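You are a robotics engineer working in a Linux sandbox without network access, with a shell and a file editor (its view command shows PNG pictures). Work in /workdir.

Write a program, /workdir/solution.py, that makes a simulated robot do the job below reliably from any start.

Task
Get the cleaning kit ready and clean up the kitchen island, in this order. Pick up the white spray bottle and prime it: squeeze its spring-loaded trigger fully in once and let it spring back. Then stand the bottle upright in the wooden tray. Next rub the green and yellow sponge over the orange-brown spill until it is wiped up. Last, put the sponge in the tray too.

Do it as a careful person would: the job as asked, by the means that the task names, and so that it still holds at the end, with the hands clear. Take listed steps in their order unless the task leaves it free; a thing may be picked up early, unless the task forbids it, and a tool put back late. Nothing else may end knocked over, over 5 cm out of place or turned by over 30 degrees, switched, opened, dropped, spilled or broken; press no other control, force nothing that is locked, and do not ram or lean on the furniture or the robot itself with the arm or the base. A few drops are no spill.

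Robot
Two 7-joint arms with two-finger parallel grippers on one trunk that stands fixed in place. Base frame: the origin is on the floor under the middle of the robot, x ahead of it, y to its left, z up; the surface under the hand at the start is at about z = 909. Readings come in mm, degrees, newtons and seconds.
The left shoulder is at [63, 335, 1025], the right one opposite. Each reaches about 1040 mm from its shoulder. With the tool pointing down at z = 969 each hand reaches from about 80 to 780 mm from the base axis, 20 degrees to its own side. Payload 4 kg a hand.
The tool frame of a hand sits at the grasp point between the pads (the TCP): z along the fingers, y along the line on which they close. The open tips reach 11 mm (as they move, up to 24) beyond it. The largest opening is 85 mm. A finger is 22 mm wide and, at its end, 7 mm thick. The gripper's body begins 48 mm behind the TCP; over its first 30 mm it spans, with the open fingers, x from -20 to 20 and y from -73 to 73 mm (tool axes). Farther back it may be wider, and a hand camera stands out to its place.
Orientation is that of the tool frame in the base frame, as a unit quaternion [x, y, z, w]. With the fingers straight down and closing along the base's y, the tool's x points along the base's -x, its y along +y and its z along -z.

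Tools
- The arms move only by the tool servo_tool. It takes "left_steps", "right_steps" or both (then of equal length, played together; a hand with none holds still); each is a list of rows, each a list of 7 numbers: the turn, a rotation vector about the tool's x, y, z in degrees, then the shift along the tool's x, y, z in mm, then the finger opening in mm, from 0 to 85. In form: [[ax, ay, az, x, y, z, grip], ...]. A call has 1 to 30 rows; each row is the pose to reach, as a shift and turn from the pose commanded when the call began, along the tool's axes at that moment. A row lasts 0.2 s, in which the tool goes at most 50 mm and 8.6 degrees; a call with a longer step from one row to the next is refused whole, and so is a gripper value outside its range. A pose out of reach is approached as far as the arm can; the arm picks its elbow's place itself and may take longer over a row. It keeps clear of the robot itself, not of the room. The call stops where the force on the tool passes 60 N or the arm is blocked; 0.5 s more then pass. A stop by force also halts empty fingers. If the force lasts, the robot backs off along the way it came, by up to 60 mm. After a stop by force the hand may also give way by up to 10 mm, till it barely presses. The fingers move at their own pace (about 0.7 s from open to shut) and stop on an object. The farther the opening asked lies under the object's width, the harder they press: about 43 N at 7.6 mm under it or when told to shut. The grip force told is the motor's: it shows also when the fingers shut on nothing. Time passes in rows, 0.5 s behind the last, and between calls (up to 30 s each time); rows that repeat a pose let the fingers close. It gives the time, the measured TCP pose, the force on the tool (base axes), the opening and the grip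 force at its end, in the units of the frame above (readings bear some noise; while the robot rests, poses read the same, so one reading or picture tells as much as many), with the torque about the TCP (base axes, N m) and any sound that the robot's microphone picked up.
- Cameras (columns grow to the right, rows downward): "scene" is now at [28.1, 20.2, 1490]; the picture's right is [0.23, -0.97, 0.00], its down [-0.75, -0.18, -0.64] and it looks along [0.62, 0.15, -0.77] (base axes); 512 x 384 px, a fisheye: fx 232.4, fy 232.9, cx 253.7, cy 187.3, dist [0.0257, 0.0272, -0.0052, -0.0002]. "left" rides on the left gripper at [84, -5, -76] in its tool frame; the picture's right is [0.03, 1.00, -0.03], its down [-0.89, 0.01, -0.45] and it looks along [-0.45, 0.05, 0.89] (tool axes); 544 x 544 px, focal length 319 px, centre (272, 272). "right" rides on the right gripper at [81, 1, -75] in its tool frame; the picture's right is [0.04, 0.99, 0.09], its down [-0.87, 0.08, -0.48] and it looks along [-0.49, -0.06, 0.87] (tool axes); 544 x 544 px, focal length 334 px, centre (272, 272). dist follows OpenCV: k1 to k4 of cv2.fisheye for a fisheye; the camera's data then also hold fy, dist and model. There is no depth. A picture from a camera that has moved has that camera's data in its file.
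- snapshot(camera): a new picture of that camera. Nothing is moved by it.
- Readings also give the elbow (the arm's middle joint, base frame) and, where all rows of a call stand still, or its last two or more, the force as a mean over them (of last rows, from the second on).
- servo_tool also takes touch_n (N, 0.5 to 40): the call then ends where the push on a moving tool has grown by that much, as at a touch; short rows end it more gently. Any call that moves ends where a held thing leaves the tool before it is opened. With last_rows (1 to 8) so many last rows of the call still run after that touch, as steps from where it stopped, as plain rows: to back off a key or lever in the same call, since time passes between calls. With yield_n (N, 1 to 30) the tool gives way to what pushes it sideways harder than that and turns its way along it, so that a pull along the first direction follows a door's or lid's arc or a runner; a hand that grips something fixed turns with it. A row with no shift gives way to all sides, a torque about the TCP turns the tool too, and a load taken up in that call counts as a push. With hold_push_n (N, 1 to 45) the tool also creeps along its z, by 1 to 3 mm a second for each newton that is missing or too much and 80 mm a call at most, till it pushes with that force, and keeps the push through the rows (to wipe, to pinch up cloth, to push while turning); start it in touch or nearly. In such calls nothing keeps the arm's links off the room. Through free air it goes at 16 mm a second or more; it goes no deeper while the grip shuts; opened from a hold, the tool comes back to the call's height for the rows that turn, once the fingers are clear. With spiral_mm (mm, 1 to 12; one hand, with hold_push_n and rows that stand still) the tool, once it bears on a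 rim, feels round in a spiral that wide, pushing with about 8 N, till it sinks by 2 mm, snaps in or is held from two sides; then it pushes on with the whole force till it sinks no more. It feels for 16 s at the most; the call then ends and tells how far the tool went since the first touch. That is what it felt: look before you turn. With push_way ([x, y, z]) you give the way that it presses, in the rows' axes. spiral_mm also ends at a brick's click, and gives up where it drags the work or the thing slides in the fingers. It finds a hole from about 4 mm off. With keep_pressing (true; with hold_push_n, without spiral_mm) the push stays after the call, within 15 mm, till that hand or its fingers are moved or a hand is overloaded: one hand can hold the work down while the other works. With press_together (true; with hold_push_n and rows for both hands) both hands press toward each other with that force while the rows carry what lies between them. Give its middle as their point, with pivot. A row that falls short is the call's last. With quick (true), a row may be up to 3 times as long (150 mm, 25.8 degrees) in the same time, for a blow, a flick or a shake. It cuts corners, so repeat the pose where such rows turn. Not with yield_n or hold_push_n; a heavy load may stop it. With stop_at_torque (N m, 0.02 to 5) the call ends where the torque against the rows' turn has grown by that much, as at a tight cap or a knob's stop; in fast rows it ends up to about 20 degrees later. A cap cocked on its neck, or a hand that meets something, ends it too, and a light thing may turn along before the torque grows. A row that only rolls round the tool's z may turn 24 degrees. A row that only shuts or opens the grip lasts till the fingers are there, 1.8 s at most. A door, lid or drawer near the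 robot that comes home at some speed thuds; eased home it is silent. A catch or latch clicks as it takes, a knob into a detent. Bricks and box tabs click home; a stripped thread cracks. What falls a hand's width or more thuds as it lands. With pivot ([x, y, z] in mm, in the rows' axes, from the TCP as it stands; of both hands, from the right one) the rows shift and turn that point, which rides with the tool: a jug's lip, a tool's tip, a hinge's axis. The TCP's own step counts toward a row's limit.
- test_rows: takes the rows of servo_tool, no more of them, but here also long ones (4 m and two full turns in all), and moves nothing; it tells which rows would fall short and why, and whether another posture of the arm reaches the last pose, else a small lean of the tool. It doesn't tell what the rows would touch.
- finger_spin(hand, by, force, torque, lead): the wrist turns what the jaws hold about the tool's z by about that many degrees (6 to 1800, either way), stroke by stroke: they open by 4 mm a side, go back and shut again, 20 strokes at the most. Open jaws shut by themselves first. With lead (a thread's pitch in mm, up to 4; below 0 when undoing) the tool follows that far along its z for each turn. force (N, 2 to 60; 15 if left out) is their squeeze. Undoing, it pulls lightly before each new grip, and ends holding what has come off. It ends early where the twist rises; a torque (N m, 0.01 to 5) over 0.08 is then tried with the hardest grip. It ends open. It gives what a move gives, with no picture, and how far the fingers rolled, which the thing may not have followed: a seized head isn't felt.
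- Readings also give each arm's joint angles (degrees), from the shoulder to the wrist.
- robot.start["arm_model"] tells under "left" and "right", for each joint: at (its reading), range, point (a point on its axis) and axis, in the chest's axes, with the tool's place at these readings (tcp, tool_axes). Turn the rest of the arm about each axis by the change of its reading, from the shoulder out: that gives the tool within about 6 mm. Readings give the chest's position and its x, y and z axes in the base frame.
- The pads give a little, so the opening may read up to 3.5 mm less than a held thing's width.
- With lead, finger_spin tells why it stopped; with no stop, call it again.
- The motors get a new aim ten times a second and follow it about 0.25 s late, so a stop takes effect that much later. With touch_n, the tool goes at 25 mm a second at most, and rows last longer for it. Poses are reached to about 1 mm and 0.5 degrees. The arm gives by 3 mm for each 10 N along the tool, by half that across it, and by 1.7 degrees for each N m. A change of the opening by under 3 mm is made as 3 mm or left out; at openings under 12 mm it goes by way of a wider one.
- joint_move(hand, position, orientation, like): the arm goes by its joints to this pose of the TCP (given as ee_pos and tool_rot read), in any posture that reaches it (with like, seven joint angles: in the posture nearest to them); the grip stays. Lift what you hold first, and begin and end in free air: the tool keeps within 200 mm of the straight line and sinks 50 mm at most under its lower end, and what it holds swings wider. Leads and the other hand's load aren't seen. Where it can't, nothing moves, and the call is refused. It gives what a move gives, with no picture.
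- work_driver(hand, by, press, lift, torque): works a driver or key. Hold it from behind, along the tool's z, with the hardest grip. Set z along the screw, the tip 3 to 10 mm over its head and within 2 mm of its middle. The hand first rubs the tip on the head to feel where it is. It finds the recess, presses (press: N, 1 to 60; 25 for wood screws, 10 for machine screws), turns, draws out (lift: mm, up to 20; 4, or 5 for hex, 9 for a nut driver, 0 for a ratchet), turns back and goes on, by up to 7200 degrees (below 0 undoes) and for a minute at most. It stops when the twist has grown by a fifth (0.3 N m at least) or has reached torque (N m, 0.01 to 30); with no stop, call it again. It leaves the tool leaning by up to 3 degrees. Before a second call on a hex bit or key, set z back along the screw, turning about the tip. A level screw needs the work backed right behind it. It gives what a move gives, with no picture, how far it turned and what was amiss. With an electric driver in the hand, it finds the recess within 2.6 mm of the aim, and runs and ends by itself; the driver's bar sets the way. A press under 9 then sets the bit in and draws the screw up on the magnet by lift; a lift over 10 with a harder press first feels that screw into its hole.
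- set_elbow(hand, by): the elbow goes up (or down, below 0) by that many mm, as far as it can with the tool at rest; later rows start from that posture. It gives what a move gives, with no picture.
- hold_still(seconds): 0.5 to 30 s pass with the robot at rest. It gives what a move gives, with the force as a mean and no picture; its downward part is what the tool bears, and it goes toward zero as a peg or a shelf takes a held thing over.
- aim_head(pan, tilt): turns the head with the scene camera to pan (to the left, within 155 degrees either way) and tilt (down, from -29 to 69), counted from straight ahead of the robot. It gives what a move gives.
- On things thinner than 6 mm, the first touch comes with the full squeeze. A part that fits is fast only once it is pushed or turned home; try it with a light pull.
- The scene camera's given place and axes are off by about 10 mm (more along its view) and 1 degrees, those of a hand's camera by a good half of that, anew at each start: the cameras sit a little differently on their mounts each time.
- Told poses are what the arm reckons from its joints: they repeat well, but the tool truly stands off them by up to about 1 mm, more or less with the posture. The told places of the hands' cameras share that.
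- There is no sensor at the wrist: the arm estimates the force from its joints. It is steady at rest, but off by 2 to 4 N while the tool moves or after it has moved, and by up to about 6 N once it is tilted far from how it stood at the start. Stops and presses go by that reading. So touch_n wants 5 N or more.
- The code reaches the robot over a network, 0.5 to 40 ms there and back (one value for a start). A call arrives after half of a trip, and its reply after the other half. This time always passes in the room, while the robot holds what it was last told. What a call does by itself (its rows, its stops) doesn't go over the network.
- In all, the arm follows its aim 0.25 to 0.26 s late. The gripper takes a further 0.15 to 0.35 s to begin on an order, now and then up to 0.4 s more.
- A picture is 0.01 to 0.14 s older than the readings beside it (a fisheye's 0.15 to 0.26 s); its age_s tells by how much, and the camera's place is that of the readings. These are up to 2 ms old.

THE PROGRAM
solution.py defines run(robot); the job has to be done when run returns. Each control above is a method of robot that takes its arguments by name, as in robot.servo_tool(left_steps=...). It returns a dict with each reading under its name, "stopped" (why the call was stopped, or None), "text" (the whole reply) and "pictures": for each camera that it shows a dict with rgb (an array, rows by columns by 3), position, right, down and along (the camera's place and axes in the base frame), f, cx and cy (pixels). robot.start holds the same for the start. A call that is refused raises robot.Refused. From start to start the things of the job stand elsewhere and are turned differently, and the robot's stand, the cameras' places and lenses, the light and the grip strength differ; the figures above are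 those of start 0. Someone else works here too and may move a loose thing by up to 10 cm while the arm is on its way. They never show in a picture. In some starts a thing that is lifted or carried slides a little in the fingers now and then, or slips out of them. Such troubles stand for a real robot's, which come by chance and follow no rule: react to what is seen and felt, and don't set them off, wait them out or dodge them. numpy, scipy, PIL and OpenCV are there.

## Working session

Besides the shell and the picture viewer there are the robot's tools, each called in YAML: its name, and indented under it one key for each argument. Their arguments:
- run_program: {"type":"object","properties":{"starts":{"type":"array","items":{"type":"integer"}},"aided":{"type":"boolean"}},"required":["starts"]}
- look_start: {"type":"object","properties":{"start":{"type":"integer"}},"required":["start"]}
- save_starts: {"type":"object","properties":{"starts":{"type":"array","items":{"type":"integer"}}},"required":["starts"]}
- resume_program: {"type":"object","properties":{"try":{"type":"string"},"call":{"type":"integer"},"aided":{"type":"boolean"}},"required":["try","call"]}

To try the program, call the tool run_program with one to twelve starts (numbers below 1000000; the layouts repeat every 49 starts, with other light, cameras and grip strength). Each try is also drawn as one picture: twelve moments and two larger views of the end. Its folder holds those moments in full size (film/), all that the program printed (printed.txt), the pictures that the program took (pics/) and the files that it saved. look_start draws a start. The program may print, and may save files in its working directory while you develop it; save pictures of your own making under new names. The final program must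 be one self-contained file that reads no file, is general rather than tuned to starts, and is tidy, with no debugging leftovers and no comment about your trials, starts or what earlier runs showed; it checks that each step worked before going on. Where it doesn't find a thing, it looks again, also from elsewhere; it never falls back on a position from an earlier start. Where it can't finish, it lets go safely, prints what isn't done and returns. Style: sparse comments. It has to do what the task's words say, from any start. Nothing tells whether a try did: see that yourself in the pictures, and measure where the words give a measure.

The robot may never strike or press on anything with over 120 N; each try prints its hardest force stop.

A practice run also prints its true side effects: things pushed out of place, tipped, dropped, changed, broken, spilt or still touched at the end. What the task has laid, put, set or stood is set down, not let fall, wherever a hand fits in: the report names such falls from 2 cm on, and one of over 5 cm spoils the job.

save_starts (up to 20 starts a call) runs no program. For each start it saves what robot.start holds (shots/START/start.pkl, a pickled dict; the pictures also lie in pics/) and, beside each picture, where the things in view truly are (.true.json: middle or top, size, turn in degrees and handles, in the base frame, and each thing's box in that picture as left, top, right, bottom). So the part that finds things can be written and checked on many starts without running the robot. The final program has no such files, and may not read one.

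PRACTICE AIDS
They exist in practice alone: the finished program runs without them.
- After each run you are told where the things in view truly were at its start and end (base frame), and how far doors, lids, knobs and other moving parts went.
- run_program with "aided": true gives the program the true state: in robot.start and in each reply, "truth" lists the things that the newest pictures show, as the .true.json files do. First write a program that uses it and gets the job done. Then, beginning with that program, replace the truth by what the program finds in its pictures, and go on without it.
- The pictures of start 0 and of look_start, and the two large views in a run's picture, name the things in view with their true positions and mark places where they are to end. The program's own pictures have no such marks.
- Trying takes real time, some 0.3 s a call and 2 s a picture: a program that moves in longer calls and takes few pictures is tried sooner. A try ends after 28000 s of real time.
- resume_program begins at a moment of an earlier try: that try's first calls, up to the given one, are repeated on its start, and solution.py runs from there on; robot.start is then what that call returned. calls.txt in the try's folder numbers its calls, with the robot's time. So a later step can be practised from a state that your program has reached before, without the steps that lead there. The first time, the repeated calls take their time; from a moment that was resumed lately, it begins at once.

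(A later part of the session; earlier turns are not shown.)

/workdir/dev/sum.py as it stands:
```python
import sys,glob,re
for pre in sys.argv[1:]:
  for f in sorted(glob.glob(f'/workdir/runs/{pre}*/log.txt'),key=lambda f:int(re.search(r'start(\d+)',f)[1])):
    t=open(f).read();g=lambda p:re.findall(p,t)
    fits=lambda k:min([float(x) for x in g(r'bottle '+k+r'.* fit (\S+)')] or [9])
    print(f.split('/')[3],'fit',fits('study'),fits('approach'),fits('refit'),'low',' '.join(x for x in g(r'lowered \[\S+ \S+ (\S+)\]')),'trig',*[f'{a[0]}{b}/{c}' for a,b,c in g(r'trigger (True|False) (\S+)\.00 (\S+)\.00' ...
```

run_program:
  starts: [0,4,5,9,10,11,12,13,14,15,16,17]
  aided: true

```text
start 0: the program ran to its end; ended at 285 s after 124 calls; force stops 0; side effects: none; picture: runs/011_start0/film.png
truly, at the start (base frame, mm): spray bottle middle [835.0, 45.0, 1043.0], turned -41.0 degrees; spray bottle trigger middle [807.0, 69.0, 1134.0], turned to -0.0 degrees (shut 0.0, open 20.0); serving tray top [520.0, 230.0, 918.0], turned -64.0 degrees; sponge middle [353.0, -87.0, 925.0]; wooden tray middle [520.0, 230.0, 935.0], turned -64.0 degrees
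truly, at the end (base frame, mm): spray bottle middle [462.0, 316.0, 1053.0], turned -121.0 degrees; serving tray top [520.0, 230.0, 918.0], turned -64.0 degrees; sponge middle [585.0, 137.0, 934.0]
truly, parts that move: spray bottle trigger turns from 0 (shut) to 20 (open) degrees: -0 at the start, -0 to 20 on the way, -0 at the end; far island unit drawer slides from 0 (shut) to 475 (open) mm: 0 at the start, 0 to 0 on the way, 0 at the end
All done.

start 4: the program ran to its end; ended at 242 s after 116 calls; force stops 0; side effects: none; picture: runs/011_start4/film.png
truly, at the start (base frame, mm): spray bottle middle [733.0, 1.0, 1039.0], turned 160.0 degrees; sponge middle [484.0, 52.0, 920.0]
truly, at the end (base frame, mm): spray bottle middle [891.0, 666.0, 1049.0], turned -149.0 degrees; serving tray top [837.0, 616.0, 914.0], turned 11.0 degrees; sponge middle [741.0, 581.0, 930.0]
truly, parts that move: far island unit drawer slides from 0 (shut) to 475 (open) mm: 0 at the start, 0 to 0 on the way, 0 at the end; middle island unit drawer slides from 0 (shut) to 475 (open) mm: 0 at the start, 0 to 0 on the way, 0 at the end; spray bottle trigger turns from 0 (shut) to 20 (open) degrees: -0 at the start, -0 to 20 on the way, -0 at the end; near island unit drawer slides from 0 (shut) to 475 (open) mm: 0 at the start, 0 to 0 on the way, 0 at the end
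Setback: the bottle has slipped
All done.

start 5: the program ran to its end; ended at 223 s after 98 calls; force stops 0; side effects: none; picture: runs/011_start5/film.png
truly, at the start (base frame, mm): spray bottle middle [454.0, -867.0, 1041.0], turned 85.0 degrees; serving tray top [923.0, -544.0, 916.0], turned -122.0 degrees; sponge middle [459.0, -492.0, 923.0]
truly, at the end (base frame, mm): spray bottle middle [946.0, -448.0, 1051.0], turned 178.0 degrees; spray bottle trigger middle [983.0, -449.0, 1141.0], turned to -0.0 degrees (shut 0.0, open 20.0); serving tray top [923.0, -544.0, 916.0], turned -122.0 degrees; sponge middle [864.0, -609.0, 932.0]
truly, parts that move: middle island unit drawer slides from 0 (shut) to 475 (open) mm: 0 at the start, 0 to 0 on the way, 0 at the end; far island unit drawer slides from 0 (shut) to 475 (open) mm: 0 at the start, 0 to 0 on the way, 0 at the end; spray bottle trigger turns from 0 (shut) to 20 (open) degrees: -0 at the start, -0 to 20 on the way, -0 at the end; near island unit drawer slides from 0 (shut) to 475 (open) mm: 0 at the start, 0 to 0 on the way, 0 at the end
All done.

start 9: the program ran to its end; ended at 234 s after 107 calls; force stops 0; side effects: none; picture: runs/011_start9/film.png
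truly, at the start (base frame, mm): spray bottle middle [878.0, -90.0, 1047.0], turned 129.0 degrees; spray bottle trigger middle [901.0, -119.0, 1137.0], turned to -0.0 degrees (shut 0.0, open 20.0); serving tray top [646.0, 325.0, 920.0], turned 118.0 degrees; sponge middle [352.0, 27.0, 928.0]; wooden tray middle [646.0, 325.0, 936.0], turned 118.0 degrees
truly, at the end (base frame, mm): spray bottle middle [641.0, 418.0, 1055.0], turned 137.0 degrees; serving tray top [646.0, 325.0, 920.0], turned 118.0 degrees; sponge middle [673.0, 235.0, 937.0]
truly, parts that move: spray bottle trigger turns from 0 (shut) to 20 (open) degrees: -0 at the start, -0 to 20 on the way, -0 at the end; far island unit drawer slides from 0 (shut) to 475 (open) mm: 0 at the start, 0 to 0 on the way, 0 at the end
All done.

start 10: the program ran to its end; ended at 288 s after 137 calls; force stops 0; side effects: none; picture: runs/011_start10/film.png
truly, at the start (base frame, mm): spray bottle middle [946.0, -262.0, 1043.0], turned 166.0 degrees; serving tray top [853.0, 432.0, 916.0], turned -59.0 degrees; sponge middle [657.0, -98.0, 924.0]
truly, at the end (base frame, mm): spray bottle middle [803.0, 549.0, 1051.0], turned -178.0 degrees; spray bottle trigger middle [840.0, 550.0, 1141.0], turned to -0.0 degrees (shut 0.0, open 20.0); serving tray top [853.0, 432.0, 916.0], turned -59.0 degrees; sponge middle [925.0, 347.0, 932.0]
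truly, parts that move: middle island unit drawer slides from 0 (shut) to 475 (open) mm: 0 at the start, 0 to 0 on the way, 0 at the end; spray bottle trigger turns from 0 (shut) to 20 (open) degrees: -0 at the start, -0 to 20 on the way, -0 at the end; far island unit drawer slides from 0 (shut) to 475 (open) mm: 0 at the start, 0 to 0 on the way, 0 at the end; near island unit drawer slides from 0 (shut) to 475 (open) mm: 0 at the start, 0 to 0 on the way, 0 at the end
Setback: the left hand fell short: stopped in row 5 (left hand): the held thing left the tool; the commanded pose is now the measured one
All done.

start 11: the program ran to its end; ended at 264 s after 121 calls; force stops 0; side effects: none; picture: runs/011_start11/film.png
truly, at the start (base frame, mm): spray bottle middle [845.0, 41.0, 1042.0], turned -102.0 degrees; serving tray top [591.0, 544.0, 915.0], turned -145.0 degrees; sponge middle [724.0, 110.0, 923.0]; wooden tray middle [591.0, 544.0, 930.0], turned -145.0 degrees
truly, at the end (base frame, mm): spray bottle middle [695.0, 598.0, 1050.0], turned 152.0 degrees; spray bottle trigger middle [728.0, 581.0, 1140.0], turned to -0.0 degrees (shut 0.0, open 20.0); serving tray top [591.0, 544.0, 915.0], turned -145.0 degrees; sponge middle [559.0, 503.0, 931.0]
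truly, parts that move: far island unit drawer slides from 0 (shut) to 475 (open) mm: 0 at the start, 0 to 0 on the way, 0 at the end; middle island unit drawer slides from 0 (shut) to 475 (open) mm: 0 at the start, 0 to 0 on the way, 0 at the end; spray bottle trigger turns from 0 (shut) to 20 (open) degrees: -0 at the start, -0 to 20 on the way, -0 at the end; near island unit drawer slides from 0 (shut) to 475 (open) mm: 0 at the start, 0 to 0 on the way, 0 at the end
All done.

start 12: the program ran to its end; ended at 265 s after 118 calls; force stops 0; side effects: none; picture: runs/011_start12/film.png
truly, at the start (base frame, mm): spray bottle middle [498.0, -183.0, 1036.0], turned -131.0 degrees; spray bottle trigger middle [523.0, -156.0, 1127.0], turned to -0.0 degrees (shut 0.0, open 20.0); sponge middle [582.0, -19.0, 918.0]; wooden tray middle [634.0, 404.0, 928.0], turned -13.0 degrees
truly, at the end (base frame, mm): spray bottle middle [736.0, 416.0, 1046.0], turned 152.0 degrees; serving tray top [634.0, 404.0, 911.0], turned -13.0 degrees; sponge middle [518.0, 376.0, 927.0]
truly, parts that move: spray bottle trigger turns from 0 (shut) to 20 (open) degrees: -0 at the start, -0 to 20 on the way, -0 at the end; middle island unit drawer slides from 0 (shut) to 475 (open) mm: 0 at the start, 0 to 0 on the way, 0 at the end
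All done.

start 13: the program ran to its end; ended at 232 s after 106 calls; force stops 0; side effects: none; picture: runs/011_start13/film.png
truly, at the start (base frame, mm): spray bottle middle [951.0, 50.0, 1043.0], turned -9.0 degrees; sponge middle [561.0, 46.0, 925.0]
truly, at the end (base frame, mm): spray bottle middle [752.0, 640.0, 1053.0], turned 13.0 degrees; spray bottle trigger middle [716.0, 631.0, 1143.0], turned to -0.0 degrees (shut 0.0, open 20.0); serving tray top [819.0, 564.0, 918.0], turned 123.0 degrees; sponge middle [884.0, 506.0, 934.0]
truly, parts that move: spray bottle trigger turns from 0 (shut) to 20 (open) degrees: -0 at the start, -0 to 20 on the way, -0 at the end; middle island unit drawer slides from 0 (shut) to 475 (open) mm: 0 at the start, 0 to 0 on the way, 0 at the end; near island unit drawer slides from 0 (shut) to 475 (open) mm: 0 at the start, 0 to 0 on the way, 0 at the end; far island unit drawer slides from 0 (shut) to 475 (open) mm: 0 at the start, 0 to 0 on the way, 0 at the end
All done.

start 14: the program ran to its end; ended at 317 s after 144 calls; force stops 0; side effects: none; picture: runs/011_start14/film.png
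truly, at the start (base frame, mm): spray bottle middle [994.0, 17.0, 1045.0], turned 101.0 degrees; serving tray top [827.0, 542.0, 920.0], turned 86.0 degrees; sponge middle [489.0, -96.0, 927.0]
truly, at the end (base frame, mm): spray bottle middle [853.0, 639.0, 1055.0], turned -163.0 degrees; serving tray top [827.0, 542.0, 920.0], turned 86.0 degrees; sponge middle [842.0, 473.0, 936.0]
truly, parts that move: middle island unit drawer slides from 0 (shut) to 475 (open) mm: 0 at the start, 0 to 0 on the way, 0 at the end; spray bottle trigger turns from 0 (shut) to 20 (open) degrees: -0 at the start, -0 to 20 on the way, -0 at the end; near island unit drawer slides from 0 (shut) to 475 (open) mm: 0 at the start, 0 to 0 on the way, 0 at the end; far island unit drawer slides from 0 (shut) to 475 (open) mm: 0 at the start, 0 to 0 on the way, 0 at the end
All done.

start 15: the program ran to its end; ended at 227 s after 107 calls; force stops 0; side effects: none; picture: runs/011_start15/film.png
truly, at the start (base frame, mm): spray bottle middle [837.0, -105.0, 1054.0], turned 23.0 degrees; spray bottle trigger middle [803.0, -119.0, 1144.0], turned to -0.0 degrees (shut 0.0, open 20.0); serving tray top [517.0, 448.0, 929.0], turned -116.0 degrees; sponge middle [295.0, -143.0, 936.0]; wooden tray middle [517.0, 448.0, 946.0], turned -116.0 degrees
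truly, at the end (base frame, mm): spray bottle middle [541.0, 358.0, 1064.0], turned 61.0 degrees; spray bottle trigger middle [523.0, 326.0, 1154.0], turned to -0.0 degrees (shut 0.0, open 20.0); serving tray top [516.0, 447.0, 929.0], turned -116.0 degrees; sponge middle [513.0, 558.0, 945.0]
truly, parts that move: spray bottle trigger turns from 0 (shut) to 20 (open) degrees: -0 at the start, -0 to 20 on the way, -0 at the end; middle island unit drawer slides from 0 (shut) to 475 (open) mm: 0 at the start, 0 to 0 on the way, 0 at the end
Setback: the trigger is out of reach
All done.

start 16: the program ran to its end; ended at 1 s after 30 calls; force stops 0; side effects: sponge was laid on the spill, not wiped over it; picture: runs/011_start16/film.png
truly, at the start (base frame, mm): spray bottle middle [673.0, 248.0, 1052.0], turned 132.0 degrees; sponge middle [500.0, 22.0, 933.0]
truly, at the end (base frame, mm): spray bottle middle [673.0, 248.0, 1052.0], turned 132.0 degrees; sponge middle [500.0, 22.0, 933.0]
Setback: joint_move was refused: it found no way there; nothing moved
Setback: joint_move was refused: it found no way there; nothing moved
Setback: joint_move was refused: it found no way there; nothing moved
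Setback: joint_move was refused: it found no way there; nothing moved
Setback: joint_move was refused: it found no way there; nothing moved
Setback: joint_move was refused: it found no way there; nothing moved
Setback: joint_move was refused: it found no way there; nothing moved
Setback: joint_move was refused: it found no way there; nothing moved
Setback: joint_move was refused: it found no way there; nothing moved
Setback: joint_move was refused: it found no way there; nothing moved
Setback: joint_move was refused: it found no way there; nothing moved
Setback: joint_move was refused: it found no way there; nothing moved
Setback: joint_move was refused: it found no way there; nothing moved
Setback: joint_move was refused: it found no way there; nothing moved
Setback: joint_move was refused: it found no way there; nothing moved
Not done: priming the bottle, standing the bottle in the tray, wiping up the spill, putting the sponge in the tray.

start 17: the program ran to its end; ended at 232 s after 108 calls; force stops 0; side effects: none; picture: runs/011_start17/film.png
truly, at the start (base frame, mm): spray bottle middle [863.0, -146.0, 1040.0], turned 41.0 degrees; spray bottle trigger middle [836.0, -171.0, 1130.0], turned to -0.0 degrees (shut 0.0, open 20.0); serving tray top [499.0, 440.0, 914.0], turned 137.0 degrees; sponge middle [604.0, -101.0, 921.0]; wooden tray middle [499.0, 440.0, 931.0], turned 137.0 degrees; middle island unit drawer middle [449.0, 32.0, 782.0], slid to 0.0 (shut 0.0, open 475.0)
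truly, at the end (base frame, mm): spray bottle middle [437.0, 471.0, 1049.0], turned 62.0 degrees; spray bottle trigger middle [420.0, 438.0, 1140.0], turned to -0.0 degrees (shut 0.0, open 20.0); serving tray top [499.0, 440.0, 914.0], turned 137.0 degrees; sponge middle [591.0, 377.0, 931.0]
truly, parts that move: spray bottle trigger turns from 0 (shut) to 20 (open) degrees: -0 at the start, -0 to 20 on the way, -0 at the end; middle island unit drawer slides from 0 (shut) to 475 (open) mm: 0 at the start, 0 to 0 on the way, 0 at the end
Setback: the trigger is out of reach
All done.
```

```bash
cd /workdir && python3 dev/sum.py 011
```

```text
011_start0 fit 0.83 0.7 0.84 low 0.8 1.1 2.1 trig T20/0 stain 3016:1.00 0:1.00 cal 0.93 0.91 T 0 PRED 0 
011_start4 fit 0.71 0.74 0.87 low 16.6 2.1 2.1 trig T19/0 stain 3138:1.00 0:1.00 cal 0.95 0.97 T 1 PRED 0 SLID
011_start5 fit 0.71 0.77 0.79 low -1.8 3.1 trig T19/-1 stain 2925:1.00 0:1.00 cal 0.83 0.98 T 0 PRED 0 SLID
011_start9 fit 0.86 0.77 0.89 low -0.2 2.5 trig T20/0 stain 2877:1.00 0:1.00 cal 1.00 0.93 T 0 PRED 0 
011_start10 fit 0.71 0.64 0.88 low -0.2 79.3 -0.3 -1.1 trig T19/0 stain 2968:1.00 0:1.00 cal 0.97 0.95 T 1 PRED 0 SLID
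011_start11 fit 0.8 0.74 0.85 low 3.2 6.4 -2.5 trig T21/0 stain 3020:1.00 0:1.00 cal 0.97 0.97 T 0 PRED 0 SLID
011_start12 fit 0.72 0.71 0.88 low -0.4 0.2 1.8 trig T17/-1 stain 2947:1.00 0:1.00 cal 0.91 0.97 T 0 PRED 0 
011_start13 fit 0.86 0.74 0.86 low -1.4 2.6 trig T19/0 stain 2933:1.00 0:1.00 cal 1.00 0.92 T 0 PRED 0 
011_start14 fit 0.79 0.67 0.87 low 1.6 4.5 1.2 1.3 trig T21/0 stain 2964:1.00 0:1.00 cal 0.97 1.00 T 0 PRED 0 
011_start15 fit 0.83 0.67 0.87 low 5.7 3.8 trig T21/1 stain 2976:1.00 0:1.00 cal 0.89 0.95 T 1 PRED 0 
011_start16 fit 9 9 9 low  trig stain cal T 15 PRED 0 
011_start17 fit 0.86 0.77 0.88 low 2.0 3.6 trig T21/0 stain 3016:1.00 0:1.00 cal 0.92 0.98 T 1 PRED 0 
```

```bash
cd /workdir && ls && wc -l src/*.py && cat src/f_rig.py
```

```text
dev
pics
runs
shots
solution.py
src
start0
  169 src/a_kin.py
  138 src/b_view.py
  203 src/c_bottle.py
  142 src/d_flat.py
  157 src/e_world.py
   92 src/f_rig.py
  358 src/g_plan.py
  276 src/h_eyes.py
  340 src/i_job.py
 1875 total


# ---------------------------------------------------------------- moving the robot

class Trouble(Exception):
    """A step didn't work out; the job looks again and goes on from what it finds."""


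class Rig:
    PARKED = np.array([-70.0, -10, 0, 80, 0, 75, 0])

    def __init__(self, robot):
        self.robot, self.state = robot, {}
        start = robot.start
        arms = {side: Arm(side, start["arm_model"][side], np.array(start["chest position"])) for side in SIDES}
        self.world = World(arms, {}, {}, NOMINAL_LEVEL)
        self.take_in(start)
        self.grip = {side: 85.0 for side in SIDES}
        self.mount = {side: inv(self.tool(side)) @ View(start["pictures"][side]).T for side in SIDES}

    def take_in(self, reply):
        self.state.update(reply)
        world = self.world
        for side in SIDES:
            world.joints[side] = np.array(self.state[side + "_joint angles"], float)
            world.openings[side] = float(self.state[side + "_grip_width"])
        if world.holder:
            setattr(world, world.held, self.tool(world.holder) @ inv(world.grasp))
        return reply

    def call(self, control, **arguments):
        try:
            reply = self.take_in(getattr(self.robot, control)(**arguments))
        except self.robot.Refused as refusal:
            raise Trouble(f"{control} was refused: {refusal}") from None
        dev_call(self, control, arguments, reply)  #DEV
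        return reply

    def tool(self, side):
        return pose(self.state[side + "_ee_pos"], Rotation.from_quat(self.state[side + "_tool_rot"]).as_matrix())

    def play(self, side, poses, grips=None, **settings):
        """One servo row for each pose; gives the reason if the call was stopped."""
        grips = [self.grip[side]] * len(poses) if grips is None else grips
        self.grip[side] = float(grips[-1])
        for k in range(0, len(poses), 30):
            steps = inv(poses[k - 1] if k else self.tool(side)) @ np.array(poses[k:k + 30])
            rows = [[*map(float, [*rotvec(S[:3, :3]), *S[:3, 3], g])] for S, g in zip(steps, grips[k:])]
            reply = self.call("servo_tool", **{side + "_steps": rows}, **settings)
            if reply["stopped"]:
                return reply["stopped"]
        return None

    def glide(self, side, *goals, step=30.0):
        for path in (goals, goals[-1:]):
            stopped = self.play(side, through([self.tool(side), *path], step, min(step / 4.5, 7)))
            if stopped or not alike(self.tool(side), goals[-1], 20, 6):
                break
            if alike(self.tool(side), goals[-1], 5, 3):
                return
        raise Trouble(f"the {side} hand fell short: {stopped or 'out of reach'}")

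    def jaws(self, side, opening):
        self.play(side, [self.tool(side)] * 2, [opening] * 2)
        return self.world.openings[side]

    def swing(self, side, q, goal=None):
        arm, start = self.world.arms[side], self.world.joints[side]
        poses = arm.forward(np.linspace(start, q, 15))[0]
        way = poses[:, :3, 3]
        bow = norm(way - np.linspace(way[0], way[-1], 15)).max()
        if bow > 160 or way[:, 2].min() < min(way[0, 2], way[-1, 2]) - 35:
            self.swing(side, (start + q) / 2)
            return self.swing(side, q, goal)
        goal = poses[-1] if goal is None else goal
        reply = self.call("joint_move", hand=side, position=goal[:3, 3].tolist(), like=list(map(float, q)),
                          orientation=Rotation.from_matrix(goal[:3, :3]).as_quat().tolist())
        if reply["stopped"]:
            raise Trouble(f"the {side} arm was stopped: {reply['stopped']}")

    def travel(self, side, q, goal=None):
        if goal is None and abs(q - self.world.joints[side]).max() < 6:
            return
        way = self.world.route(side, q)
        if way is None:
            raise Trouble(f"no free way for the {side} arm")
        for via in way[1:-1]:
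            self.swing(side, via)
        self.swing(side, q, goal)

    def park(self, side):
        self.travel(side, self.PARKED)
```

```bash
cd /workdir && cat src/i_job.py
```

```text
# ---------------------------------------------------------------- the job

class Job(Eyes):
    SPONGE_GRIP = 40.0
    WIPE_PUSH = 7.0
    MOST_SETBACKS = 14

    def __init__(self, robot):
        super().__init__(robot)
        self.primed = self.bottle_stowed = self.wiped = self.sponge_stowed = False
        self.unfolded = self.finished = False
        self.whole_spill = None
        self.gape = dict.fromkeys(SIDES, 85.0)
        self.held_width = 0.0
        self.fumbles = self.wipes = 0

    # ---- holding and letting go

    def close_on(self, name, side, grasp, grip):
        world = self.world
        self.held_width = self.jaws(side, grip)
        if not grasp.widths[0] < self.held_width < grasp.widths[1] or not self.grips(side):
            raise Trouble(f"the fingers missed the {name}")
        world.holder, world.grasp = side, inv(getattr(world, name)) @ self.tool(side)
        self.fumbles = 0

    def grips(self, side):
        return self.world.openings[side] > 12 and self.state[side + "_gripper_force"] > 2

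    def check_hold(self):
        world = self.world
        if not self.grips(world.holder) or abs(world.openings[world.holder] - self.held_width) > 7:
            self.fumbles += 2
            raise Trouble(f"the {world.held} has slipped")

    def reach_for(self, name, side, grasp, begin):
        world = self.world
        world.held, self.gape[side] = name, grasp.opening
        self.park(OTHER[side])
        self.travel(side, begin, getattr(world, name) @ grasp.approach[0])
        if grasp.opening != self.grip[side]:
            self.jaws(side, grasp.opening)

    def lower(self, goal, beyond):
        """Lowers the held thing until it touches; gives how far above `goal` that was."""
        world = self.world
        side, tool = world.holder, goal @ world.grasp
        near, deep = shifted(tool, 10 * UP), shifted(tool, -beyond * UP)
        path = [T for T in between(self.tool(side), near, 5) + between(near, deep, 2) if T[2, 3] < self.tool(side)[2, 3]]
        if path:
            self.play(side, path, touch_n=12 if world.held == "bottle" else 6)
        dev_log("lowered", self.tool(side)[:3, 3] - tool[:3, 3])  #DEV
        return self.tool(side)[2, 3] - tool[2, 3]

    def draw_back(self, side):
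        """Opens the fingers and takes the hand away from what it was at."""
        world = self.world
        if self.grip[side] < self.gape[side]:
            self.jaws(side, self.gape[side])
        if world.holder == side:
            world.holder = None
        tool, q = self.tool(side), world.joints[side]
        if world.clearance(side, q)[0] < 25:
            up, back = [shifted(tool, 95 * UP)], withdrawal(tool)
            ways = [up, back] if world.held == "sponge" else [back, [backed(tool, 115)], back[:1], up]
            free = (way for way in ways if world.rehearse(side, q, [tool] + way, world.held) is not None)
            self.glide(side, *next(free, [backed(tool, 70)]), step=15)
        self.gape[side] = 85.0
        if self.grip[side] < 85:
            self.jaws(side, 85)

    def put_aside(self):
        """Sets the held thing down at the nearest free place."""
        world = self.world
        goal, begin = resting_place(world)
        if begin is not None:
            self.travel(world.holder, begin, shifted(goal @ world.grasp, 95 * UP))
        elif world.held == "bottle" and not alike(goal, world.bottle, 15, 10):
            self.glide(world.holder, *carry_path(world, goal), step=20)
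        self.lower(goal, 8)
        self.draw_back(world.holder)

    def recover(self):
        """Frees the hands after a setback; a sound hold is kept for one more try."""
        world = self.world
        holder = world.holder
        for side in SIDES:
            if side != holder:
                self.draw_back(side)
        if holder is None:
            return
        self.jaws(holder, self.grip[holder])
        self.fumbles += 1
        if not self.grips(holder):
            self.draw_back(holder)
            self.park(holder)
            setattr(world, world.held, None)
        elif self.fumbles > 1 or abs(world.openings[holder] - self.held_width) > 7:
            self.park(OTHER[holder])
            self.put_aside()

    # ---- the bottle

    def bottle_is_home(self):
        world = self.world
        return tilt(world.bottle) < 5 and world.tray.outside(apply(world.bottle, ring(*BODY[0]))).max() < -8

    def take_bottle(self):
        world = self.world
        self.study_bottle()
        self.bottle_stowed = self.primed and self.bottle_is_home()
        if self.bottle_stowed:
            return
        self.ready_cameras(apply(world.bottle, BOTTLE_MIDDLE))
        side, grasp, begin = plan_bottle(world, self.primed)
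        dev_log("plan", side, grasp.T[:3, 3], grasp.T[:3, 2], begin)  #DEV
        self.reach_for("bottle", side, grasp, begin)
        lean = 0.1 if tilt(world.bottle) < 10 else 4
        for step in grasp.approach[1:] + [grasp.T]:
            view = self.snap(side)
            T, fit = refine_bottle([view], world.bottle, (4, 4, self.level_spread, lean, lean, 2))
            dev_bottle(self, "approach", view, T, fit)  #DEV
            if fit < self.GOOD_FIT or not alike(T @ step, world.bottle @ step, 14, 8):
                raise Trouble("the bottle has moved")
            world.bottle = T
            self.glide(side, T @ step, step=15)
        self.close_on("bottle", side, grasp, 0)

    def refit_bottle(self, view):
        """Measures how the bottle sits in the holding hand."""
        world = self.world
        guesses = [world.bottle @ world.grasp @ pose(rotation=rot_y(lean)) @ inv(world.grasp)
                   for lean in np.arange(-28.0, 29, 7)]
        T, fit = search_bottle(view, guesses, 40, (6, 6, 6, 3, 3, 3), level=False, tries=2)
        dev_bottle(self, "refit", view, T, fit)  #DEV
        if fit < self.GOOD_FIT:
            raise Trouble("the bottle doesn't sit in the hand as it did")
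        world.bottle, world.grasp = T, inv(T) @ self.tool(world.holder)

    def move_bottle(self, path, step=20):
        if path is None:
            raise Trouble("no room to lift the bottle")
        self.glide(self.world.holder, *path, step=step)
        self.check_hold()
        if self.by_the_neck():
            self.refit_bottle(self.snap(self.world.holder))

    def by_the_neck(self):
        return self.world.grasp[2, 3] > BOTTLE_MIDDLE[2]

    def prime(self, place, pinch_yaw):
        world = self.world
        helper, pinch = OTHER[world.holder], trigger_pinch(pinch_yaw)
        self.move_bottle(carry_path(world, place))
        begin = pinch_posture(world, pinch_yaw)
        if begin is None:
            raise Trouble("the trigger is out of reach")
        self.travel(helper, begin, backed(world.bottle @ pinch, 120, 15))
        for step in (backed(pinch, 50), pinch, pinch):
            self.refit_bottle(self.snap(helper))
            self.check_hold()
            self.glide(helper, world.bottle @ step, step=12)
        stroke = [world.bottle @ trigger_pinch(pinch_yaw, x) for x in (-14.5, -14, -13, -11.5, -10, -9, -9, -9, -9)]
        openings = [66, 62, 58, 54, 50, 40, 35, 35, 35]
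        self.jaws(helper, openings[0])
        self.play(helper, stroke, openings)
        self.primed = clicked = "click" in self.state["text"]
        pressed = trigger_angle(self.snap(helper), world.bottle)
        self.primed = clicked or (pressed > TRIGGER_TRAVEL - 3 and 49 < world.openings[helper] < 54)
        self.play(helper, stroke[5::-1] + stroke[:1], [54, 58, 62, 68, 85, 85, 85])
        rest = trigger_angle(self.snap(helper), world.bottle)
        dev_log("trigger", clicked, pressed, rest)  #DEV
        self.glide(helper, backed(stroke[0], 60), backed(stroke[0], 120, 15), step=20)
        if not self.primed:
            raise Trouble("the trigger didn't go fully in")
        if rest > 6 and trigger_angle(self.snap(helper), world.bottle) > 6:
            print("The trigger doesn't seem to have sprung back.")

    def handle_bottle(self):
        world = self.world
        side = world.holder
        self.park(OTHER[side])
        if before_lifting(world):
            return self.move_bottle(before_lifting(world)(world)[0], step=10)
        if not self.primed and not self.by_the_neck():
            after, pinch_yaw = priming_place(world)
            if after is not None:
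                return self.prime(after.bottle, pinch_yaw)
        goal = bottle_place_in_tray(world) if self.primed else None
        goal = handy_place(world, tray_hand(world))[0] if goal is None else goal
        if goal is None:
            raise Trouble("no place to stand the bottle")
        self.move_bottle(carry_path(world, goal))
        if not alike(world.bottle, aloft(world, goal), 20, 5) or self.tray_has_moved():
            return
        early = self.lower(goal, 12)
        self.check_hold()
        if not -10 < early < 7:
            self.move_bottle(carry_path(world, goal))
            self.refit_bottle(self.look_at([OTHER[side]], apply(world.bottle, BOTTLE_MIDDLE), 380, (25, 35, 15, 45))[1])
            raise Trouble("the bottle didn't touch down where it should")
        self.draw_back(side)

    # ---- the sponge

    def sponge_is_home(self):
        return self.world.tray.outside(apply(self.world.sponge, SPONGE_HULL)).max() < -8

    def take_sponge(self):
        world = self.world
        if self.whole_spill is None:
            self.study_spill()
            self.whole_spill = world.spill
        self.study_sponge()
        self.sponge_stowed = self.wiped and self.sponge_is_home()
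        if self.sponge_stowed:
            return
        side, grasp, begin = plan_sponge(world, self.wiped)
        dev_log("plan", side, grasp.T[:3, 3], grasp.T[:3, 2], begin)  #DEV
        self.reach_for("sponge", side, grasp, begin)
        for step in grasp.approach[1:] + [grasp.T]:
            T = self.sponge_in(self.snap(side))
            dev_log("sponge approach", None if T is None else T[:3, 3] - world.sponge[:3, 3])  #DEV
            if T is None or not alike(T, world.sponge, 15, 8):
                raise Trouble("the sponge has moved")
            world.sponge = T
            self.glide(side, T @ step, step=15)
        self.close_on("sponge", side, grasp, self.SPONGE_GRIP)
        self.gape[side] = 76.0

    def lift_sponge(self):
        world = self.world
        rise = world.level + 70 - world.sponge[2, 3]
        if rise > 10:
            self.glide(world.holder, shifted(self.tool(world.holder), rise * UP), step=20)
        self.check_hold()

    def wipe(self, on_spill, begin):
        world = self.world
        side = world.holder
        tools = [T @ world.grasp for T in wipe_strokes(on_spill, world.spill)]
        self.travel(side, begin, shifted(tools[0], 70 * UP))
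        self.glide(side, shifted(tools[0], 15 * UP), step=15)
        self.check_hold()
        push = float(np.clip(self.WIPE_PUSH + self.state[side + "_contact_force"][2], 4, 12))
        self.glide(side, shifted(tools[0], 2 * UP), step=5)
        stopped = self.play(side, tools[:1] * 5 + through(tools, 20), hold_push_n=push, push_way=(-tools[0][2, :3]).tolist())
        if stopped:
            raise Trouble(f"the wiping was stopped: {stopped}")
        self.lift_sponge()
        left = self.stain_near([side], self.whole_spill)
        self.wiped = not len(left)
        self.wipes += 1
        if not self.wiped:
            world.spill = left
            if self.wipes > 2:
                raise Trouble("the spill doesn't come off")

    def handle_sponge(self):
        world = self.world
        side = world.holder
        self.lift_sponge()
        goal, begin, _ = sponge_place_in_tray(world) if self.wiped else wiping_pose(world)
        if goal is not None and not self.wiped:
            return self.wipe(goal, begin)
        if goal is None:
            goal, begin, _ = sponge_relay(world, nearest_hand(world, world.tray.centre if self.wiped else world.spill[0]))
        if goal is None:
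            raise Trouble("no place to lay the sponge")
        self.travel(side, begin, shifted(goal @ world.grasp, 95 * UP))
        self.check_hold()
        if self.tray_has_moved():
            return
        if self.lower(goal, 5) > 6 and self.lower(goal, 5) > 18:
            raise Trouble("the sponge didn't touch down where it should")
        self.draw_back(side)

    # ---- the order of things

    def unfold(self):
        for side in SIDES:
            self.swing(side, np.r_[self.world.joints[side][0], self.PARKED[1:]])
        self.unfolded = True

    def finish(self):
        self.study_bottle()
        for side in SIDES:
            self.park(side)
        if self.tray_has_moved():
            self.bottle_stowed = self.sponge_stowed = False
        else:
            self.finished = self.bottle_stowed = self.bottle_is_home()

    def next_step(self):
        world = self.world
        if not self.unfolded:
            return self.unfold
        if self.tray_watch is None:
            return self.study_tray
        if world.holder:
            return self.handle_bottle if world.held == "bottle" else self.handle_sponge
        if not self.bottle_stowed:
            return self.take_bottle
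        return self.finish if self.sponge_stowed else self.take_sponge

    def attempt(self, step):
        dev_log("STEP", step.__name__)  #DEV
        try:
            step()
        except Trouble as trouble:
            print(f"Setback: {trouble}")
            dev_trouble(self, trouble)  #DEV
            return False
        return True

    def work(self):
        setbacks = 0
        for _ in range(80):
            if self.finished or setbacks > self.MOST_SETBACKS:
                break
            if not self.attempt(self.next_step()):
                setbacks += 1
                any(self.attempt(self.recover) for _ in range(3))
        if self.world.holder and not self.attempt(self.put_aside):
            self.attempt(self.recover)

    def report(self):
        steps = (("priming the bottle", self.primed), ("standing the bottle in the tray", self.bottle_stowed),
                 ("wiping up the spill", self.wiped), ("putting the sponge in the tray", self.sponge_stowed))
        left = [name for name, done in steps if not done]
        print("Not done: " + ", ".join(left) + "." if left else "All done.")


def run(robot):
    job = Job(robot)
    dev_begin(job)  #DEV
    job.work()
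    job.report()
```

```bash
cd /workdir && cat src/a_kin.py src/e_world.py
```

```text
import copy
import itertools
from dataclasses import dataclass, replace

import cv2
import numpy as np
from scipy import ndimage
from scipy.spatial.transform import Rotation

UP = np.array([0.0, 0.0, 1.0])
SIDES = {"left": 1, "right": -1}
OTHER = {"left": "right", "right": "left"}
NOMINAL_LEVEL = 909.0  # first guess at the worktop's height; the cameras refine it


# ---------------------------------------------------------------- geometry

def unit(v):
    v = np.asarray(v, float)
    return v / np.maximum(np.linalg.norm(v, axis=-1, keepdims=True), 1e-9)


def norm(v):
    return np.linalg.norm(v, axis=-1)


def wrap(angle, period=360.0):
    return (angle + period / 2) % period - period / 2


def turn(rotvec):
    return Rotation.from_rotvec(rotvec, degrees=True).as_matrix()


def rotvec(matrix):
    return Rotation.from_matrix(matrix).as_rotvec(degrees=True)


def rot_z(angle):
    return turn(np.multiply.outer(angle, UP))


def rot_y(angle):
    return turn(np.multiply.outer(angle, [0.0, 1.0, 0.0]))


def heading(v):
    return np.degrees(np.arctan2(v[..., 1], v[..., 0]))


def pose(position=(0, 0, 0), rotation=None):
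    T = np.eye(4)
    T[:3, 3] = position
    if rotation is not None:
        T[:3, :3] = rotation
    return T


def inv(T):
    return np.linalg.inv(T)


def apply(T, points):
    return np.asarray(points, float) @ T[:3, :3].T + T[:3, 3]


def shifted(T, by):
    return pose(by) @ T


def alike(A, B, shift, spin):
    return norm(A[:3, 3] - B[:3, 3]) < shift and norm(rotvec(A[:3, :3].T @ B[:3, :3])) < spin


def hand_axes(yaw, pitch):
    """Fingers pointing along `yaw`, `pitch` degrees down; jaws level, camera on top."""
    return rot_z(yaw) @ rot_y(90.0 + pitch) @ rot_z(180.0)


def between(A, B, step=30.0, step_deg=6.0):
    shift, spin = B[:3, 3] - A[:3, 3], rotvec(A[:3, :3].T @ B[:3, :3])
    n = max(1, int(np.ceil(max(norm(shift) / step, norm(spin) / step_deg))))
    return [pose(A[:3, 3] + shift * k / n, A[:3, :3] @ turn(spin * k / n)) for k in range(1, n + 1)]


def through(poses, step=30.0, step_deg=6.0):
    return [T for A, B in zip(poses, poses[1:]) for T in between(A, B, step, step_deg)]


# ---------------------------------------------------------------- arm kinematics

class Arm:
    UPPER, FORE, HAND = 420.8, 314.4, 309.5

    def __init__(self, side, model, chest):
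        self.sign = SIDES[side]
        self.at = np.array(model["at"])
        self.low, self.high = np.array(model["range"]).T
        self.points = np.array(model["point"]) + chest
        self.axes = unit(model["axis"])
        self.cross = np.array([np.cross(np.eye(3), a) for a in self.axes])
        self.tcp = np.array(model["tcp"]) + chest
        self.tool = Rotation.from_matrix(np.array(model["tool_axes"]).T).as_matrix()
        self.shoulder = np.array([*self.points[0, :2], self.points[1, 2]])

    def forward(self, q):
        """Tool poses, joint points and joint axes for a batch of postures."""
        change = np.radians(np.atleast_2d(q) - self.at)
        n = len(change)
        R, t = np.tile(np.eye(3), (n, 1, 1)), np.zeros((n, 3))
        points, axes = np.empty((n, 7, 3)), np.empty((n, 7, 3))
        for j, K in enumerate(self.cross):
            points[:, j], axes[:, j] = R @ self.points[j] + t, R @ self.axes[j]
            a = change[:, j, None, None]
            R = R @ (np.eye(3) + np.sin(a) * K + (1 - np.cos(a)) * (K @ K))
            t = points[:, j] - R @ self.points[j]
        T = np.tile(np.eye(4), (n, 1, 1))
        T[:, :3, :3], T[:, :3, 3] = R @ self.tool, R @ self.tcp + t
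        return T, points, axes

    def follow(self, q, goals, rounds=3):
        """Least joint motion from q toward the goal poses; also tells which were reached."""
        q = np.array(np.atleast_2d(q), float)
        for k in range(rounds + 1):
            T, points, axes = self.forward(q)
            spin = np.radians(rotvec(goals[..., :3, :3] @ T[:, :3, :3].transpose(0, 2, 1)))
            miss = np.hstack([(goals[..., :3, 3] - T[:, :3, 3]) / 300, spin])
            if k == rounds:
                return q, norm(miss) < 0.01
            J = np.concatenate([np.cross(axes, T[:, None, :3, 3] - points) / 300, axes], 2)
            gram = J.transpose(0, 2, 1) @ J + 1e-3 * np.eye(6)
            q += np.degrees(J @ np.linalg.solve(gram, miss[..., None]))[..., 0]

    def postures(self, goals, swivels=(0,), margin=6.0):
        """Elbow-up postures for a batch of tool poses, with the index of the pose each one reaches."""
        goals = np.reshape(goals, (-1, 4, 4))
        span = goals[:, :3, 3] - self.HAND * goals[:, :3, 2] - self.shoulder
        near = np.flatnonzero((norm(span) > 250) & (norm(span) < self.UPPER + self.FORE - 8))
        if not len(near):
            return np.zeros((0, 7)), near
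        index, swivel, flip = (a.ravel() for a in np.meshgrid(near, swivels, (1, -1)))
        span, d = span[index], norm(span[index])
        bend = np.degrees(np.arccos((d ** 2 - self.UPPER ** 2 - self.FORE ** 2) / (2 * self.UPPER * self.FORE)))
        lift = np.degrees(np.arccos((d ** 2 + self.UPPER ** 2 - self.FORE ** 2) / (2 * self.UPPER * d)))
        lean = np.degrees(np.arccos(span[:, 2] / d)) - lift
        upper = turn(unit(span) * -self.sign * swivel[:, None]) @ rot_z(heading(span)) @ rot_y(lean)
        a1, a2, a3 = self.euler(upper, np.where(lean < 0, -1, 1))
        a1, a3 = np.where(swivel == 0, heading(span), a1), np.where(swivel == 0, 0, a3)
        rest = (upper @ rot_y(bend)).transpose(0, 2, 1) @ goals[index, :3, :3] @ rot_z(180.0)
        a5, a6, a7 = self.euler(rest, flip)
        s = self.sign
        q, reached = self.follow(np.column_stack([-s * a1, a2, s * a3, bend, s * a5, a6, s * a7]), goals[index])
        good = reached & (self.slack(q) > margin)
        return q[good], index[good]

    @staticmethod
    def euler(R, flip):
        return (np.degrees(np.arctan2(flip * R[:, 1, 2], flip * R[:, 0, 2])),
                np.degrees(flip * np.arccos(np.clip(R[:, 2, 2], -1, 1))),
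                np.degrees(np.arctan2(flip * R[:, 2, 1], -flip * R[:, 2, 0])))

    def moment(self, q, load):
        """Roughly what the shoulder bears (N m) with that many kg in the hand."""
        T, points, axes = self.forward(q)
        lumps = np.stack([points[:, 3], points[:, 5], T[:, :3, 3]], 1) - points[:, 1, None]
        return 0.00981 * abs(np.cross(np.array([2.0, 2.0, 1.05 + load]) @ lumps, axes[:, 1])[:, 2])

    def slack(self, q):
        return np.minimum(q - self.low, self.high - q).min(-1)


# ---------------------------------------------------------------- what is where, and where the arms may go

def box_distance(points, low, high):
    over = np.maximum(np.subtract(low, points), points - np.array(high))
    return norm(np.maximum(over, 0)) + np.minimum(over.max(-1), 0)


BOTTLE_BOXES = (((-53, -29, 0), (53, 29, 120)), ((-44, -25, 120), (44, 25, 150)), ((-30, -20, 150), (30, 20, 178)),
                ((-16, -16, 178), (16, 16, 240)), ((-58, -12, 226), (41, 12, 270)), ((-45, -7, 201), (-31, 7, 250)))
WRIST_BALLS = [(0, 0, z, 56) for z in (-310, -265, -220, -178)] + [(56, y, -158, 32) for y in (-25, 25)]
PALM_BALLS = [(0, 0, -130, 44), (0, 0, -100, 42), (84, 0, -90, 32), (60, 0, -115, 25)]
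LOAD_BALLS = {"bottle": np.array([(-25, 0, 32, 34), (25, 0, 32, 34), (-25, 0, 85, 34), (25, 0, 85, 34),
                                  (0, 0, 145, 36), (-15, 0, 205, 32), (-35, 0, 250, 28), (20, 0, 245, 26)]),
              "sponge": np.array([(-22, 0, 15, 36), (22, 0, 15, 36)])}
BOTTLE_MASS, MOST_MOMENT = 0.8, 34.0


@dataclass
class World:
    arms: dict
    joints: dict
    openings: dict
    level: float
    worktop: Outline = None
    tray: Patch = None
    bottle: np.ndarray = None
    sponge: np.ndarray = None
    spill: np.ndarray = None
    holder: str = None
    held: str = None
    grasp: np.ndarray = None  # the holder's tool pose in the held thing's frame

    def posed(self, side, q, **changes):
        return replace(self, joints={**self.joints, side: q}, **changes)

    def balls(self, side, q, loaded=True):
        """Spheres that cover the arm; the first eight are the fingers."""
        T, points, _ = self.arms[side].forward(q)
        y, tip = self.openings[side] / 2, tip_reach(self.openings[side])
        finger = ((y + 3, tip - 10, 14), (y + 7, tip - 30, 17), (y + 12, tip - 54, 24), (40, -72, 28))
        local = np.array([(0, s * y, z, r) for y, z, r in finger for s in (1, -1)] + PALM_BALLS + WRIST_BALLS, float)
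        if loaded and self.holder == side:
            load = LOAD_BALLS[self.held]
            local = np.vstack([local, np.column_stack([apply(inv(self.grasp), load[:, :3]), load[:, 3]])])
        hand = np.einsum("nij,sj->nsi", T[:, :3, :3], local[:, :3]) + T[:, None, :3, 3]
        share = np.linspace(0, 1, 7)[None, 1:, None]
        links = [points[:, a, None] * (1 - share) + points[:, a + 2, None] * share for a in (1, 3)]
        return np.concatenate([hand] + links, 1), np.r_[local[:, 3], np.full(12, 62.0)]

    def clearance(self, side, q, near=None):
        """Least gap round the arm in each posture. The fingers may close in on the thing named by `near`."""
        centres, radii = self.balls(side, q, loaded=near is None)
        gaps = {"worktop": centres[..., 2] - self.level + 4,
                "trunk": box_distance(centres, (-60, -70, 0), (70, 70, 1600))}
        others, sizes = self.balls(OTHER[side], self.joints[OTHER[side]], loaded=False)
        gaps["arm"] = (norm(centres[:, :, None] - others) - sizes).min(-1)
        if self.tray is not None:
            out, up = self.tray.outside(centres), centres[..., 2] - self.level
            at_end = abs(apply(inv(self.tray.T), centres)[..., 0]) > self.tray.size[0] / 2 - 20 - radii
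            wall = np.hypot(np.maximum(abs(out + 7) - 9, 0), np.maximum(up - np.where(at_end, TRAY_TOP, 42), 0))
            gaps["tray"] = wall
        if self.bottle is not None:
            local = apply(inv(self.bottle), centres)
            gaps["bottle"] = np.min([box_distance(local, *box) for box in BOTTLE_BOXES], 0)
        if self.sponge is not None:
            gaps["sponge"] = box_distance(apply(inv(self.sponge), centres), SPONGE * (-0.5, -0.5, 0),
                                          SPONGE * (0.5, 0.5, 1))
        if self.holder == side:
            gaps.pop(self.held, None)
        if near in gaps:
            gaps[near][:, :10] = np.inf
        return (np.min(list(gaps.values()), 0) - radii).min(1)

    def overload(self, side, q):
        """By how much (N m) the shoulder would be overtaxed: far out it can't hold the full bottle up."""
        return self.arms[side].moment(q, BOTTLE_MASS * (self.holder == side and self.held == "bottle")) - MOST_MOMENT

    def strain(self, side, q):
        """How awkward postures are: near joint limits, stretched, heavily loaded, or with the wrist straight."""
        q = np.atleast_2d(q)
        return (np.maximum(35 - self.arms[side].slack(q), 0) * 3 + np.maximum(25 - abs(q[:, 5]), 0) * 3
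                + np.maximum(self.overload(side, q) + 2, 0) * 20 + abs(q[:, [2, 4, 6]]) @ [0.4, 0.1, 0.1])

    def options(self, side, goals, near=None, gap=0.0, swivels=(0,)):
        """Free postures for the goal poses, the index of each one's goal, and its strain."""
        q, index = self.arms[side].postures(np.array(goals), swivels)
        if len(q):
            free = np.concatenate([self.clearance(side, q[k:k + 500], near) for k in range(0, len(q), 500)]) > gap
            free &= self.overload(side, q) < 0
            q, index = q[free], index[free]
        return q, index, self.strain(side, q)

    def rehearse(self, side, q, poses, near=None):
        """The posture after straight moves through the poses, or None where the arm can't follow."""
        arm, path = self.arms[side], [np.atleast_2d(q)]
        for goal in through(poses, 35, 7):
            q, reached = arm.follow(path[-1], goal, 2)
            if not reached[0] or arm.slack(q)[0] < 5 or q[0, 3] < 14 or abs(q - path[-1]).max() > 30:
                return None
            path.append(q)
        path = np.vstack(path[1:])
        bearable = near is not None or self.overload(side, path).max() < 0.3
        return q[0] if bearable and self.clearance(side, path, near).min() > 0 else None

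    def route(self, side, goal):
        """Postures that lead to `goal` by straight, collision-free joint moves."""
        arm, start = self.arms[side], self.joints[side]
        raised = [np.r_[q[0], q[1] - lean, q[2], q[3] - fold, q[4:]] for q in (start, goal, (start + goal) / 2)
                  for lean, fold in ((10, 0), (22, 0), (20, -15), (15, 20), (38, 0), (40, -25), (30, 35))]
        tall = [np.r_[a[0], -12, 0, 65, b[4:]] for a in (start, goal) for b in (start, goal)]
        nodes = np.vstack([start, goal, np.clip(raised + tall, arm.low + 8, arm.high - 8)])
        room = self.clearance(side, nodes)
        keep = (room > 25) | (np.arange(len(nodes)) < 2)
        nodes, room = nodes[keep], room[keep]

        def free(a, b):
            far = abs(nodes[b] - nodes[a]).max()
            share = np.linspace(0, 1, int(far / 2.5) + 3)
            wanted = np.minimum(np.minimum(room[a] + 0.5 * far * share, room[b] + 0.5 * far * (1 - share)) - 3, 22)
            return np.all(self.clearance(side, nodes[a] + np.outer(share, nodes[b] - nodes[a])) > wanted)

        cost = abs(nodes[:, None] - nodes).max(-1) + 25
        queue, settled = [(0.0, 0.0, [0])], set()
        while queue:
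            _, spent, way = queue.pop(queue.index(min(queue)))
            last = way[-1]
            if last in settled or (len(way) > 1 and not free(way[-2], last)):
                continue
            if last == 1:
                return nodes[way]
            settled.add(last)
            queue += [(spent + cost[last, k] + cost[k, 1] * (k != 1), spent + cost[last, k], way + [k])
                      for k in range(len(nodes)) if k not in settled]
        return None

    def bare_spots(self, radius, ignore):
        """Places on the open worktop with that much room round them."""
        spots = self.worktop.grid(45, self.level, radius + 50)
        room = self.tray.outside(spots)
        for name, outline in (("bottle", LOAD_BALLS["bottle"]), ("sponge", LOAD_BALLS["sponge"])):
            if name != ignore and getattr(self, name) is not None:
                points = apply(getattr(self, name), outline[:, :3])
                room = np.minimum(room, norm((spots[:, None] - points)[..., :2]).min(1) - 36)
        if self.spill is not None and len(self.spill):
            room = np.minimum(room, norm((spots[:, None] - self.spill[::10])[..., :2]).min(1))
        return spots[(room > radius) & (norm(spots[:, :2]) < 1000)]

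    def tray_spots(self, margin):
        spots = self.tray.grid(18)
        spots[:, 2] = self.level + TRAY_FLOOR
        return spots[self.tray.outside(spots) < -margin]

    def ground(self, point):
        in_tray = self.tray is not None and self.tray.outside(point) < -10
        return self.level + TRAY_FLOOR * in_tray
```

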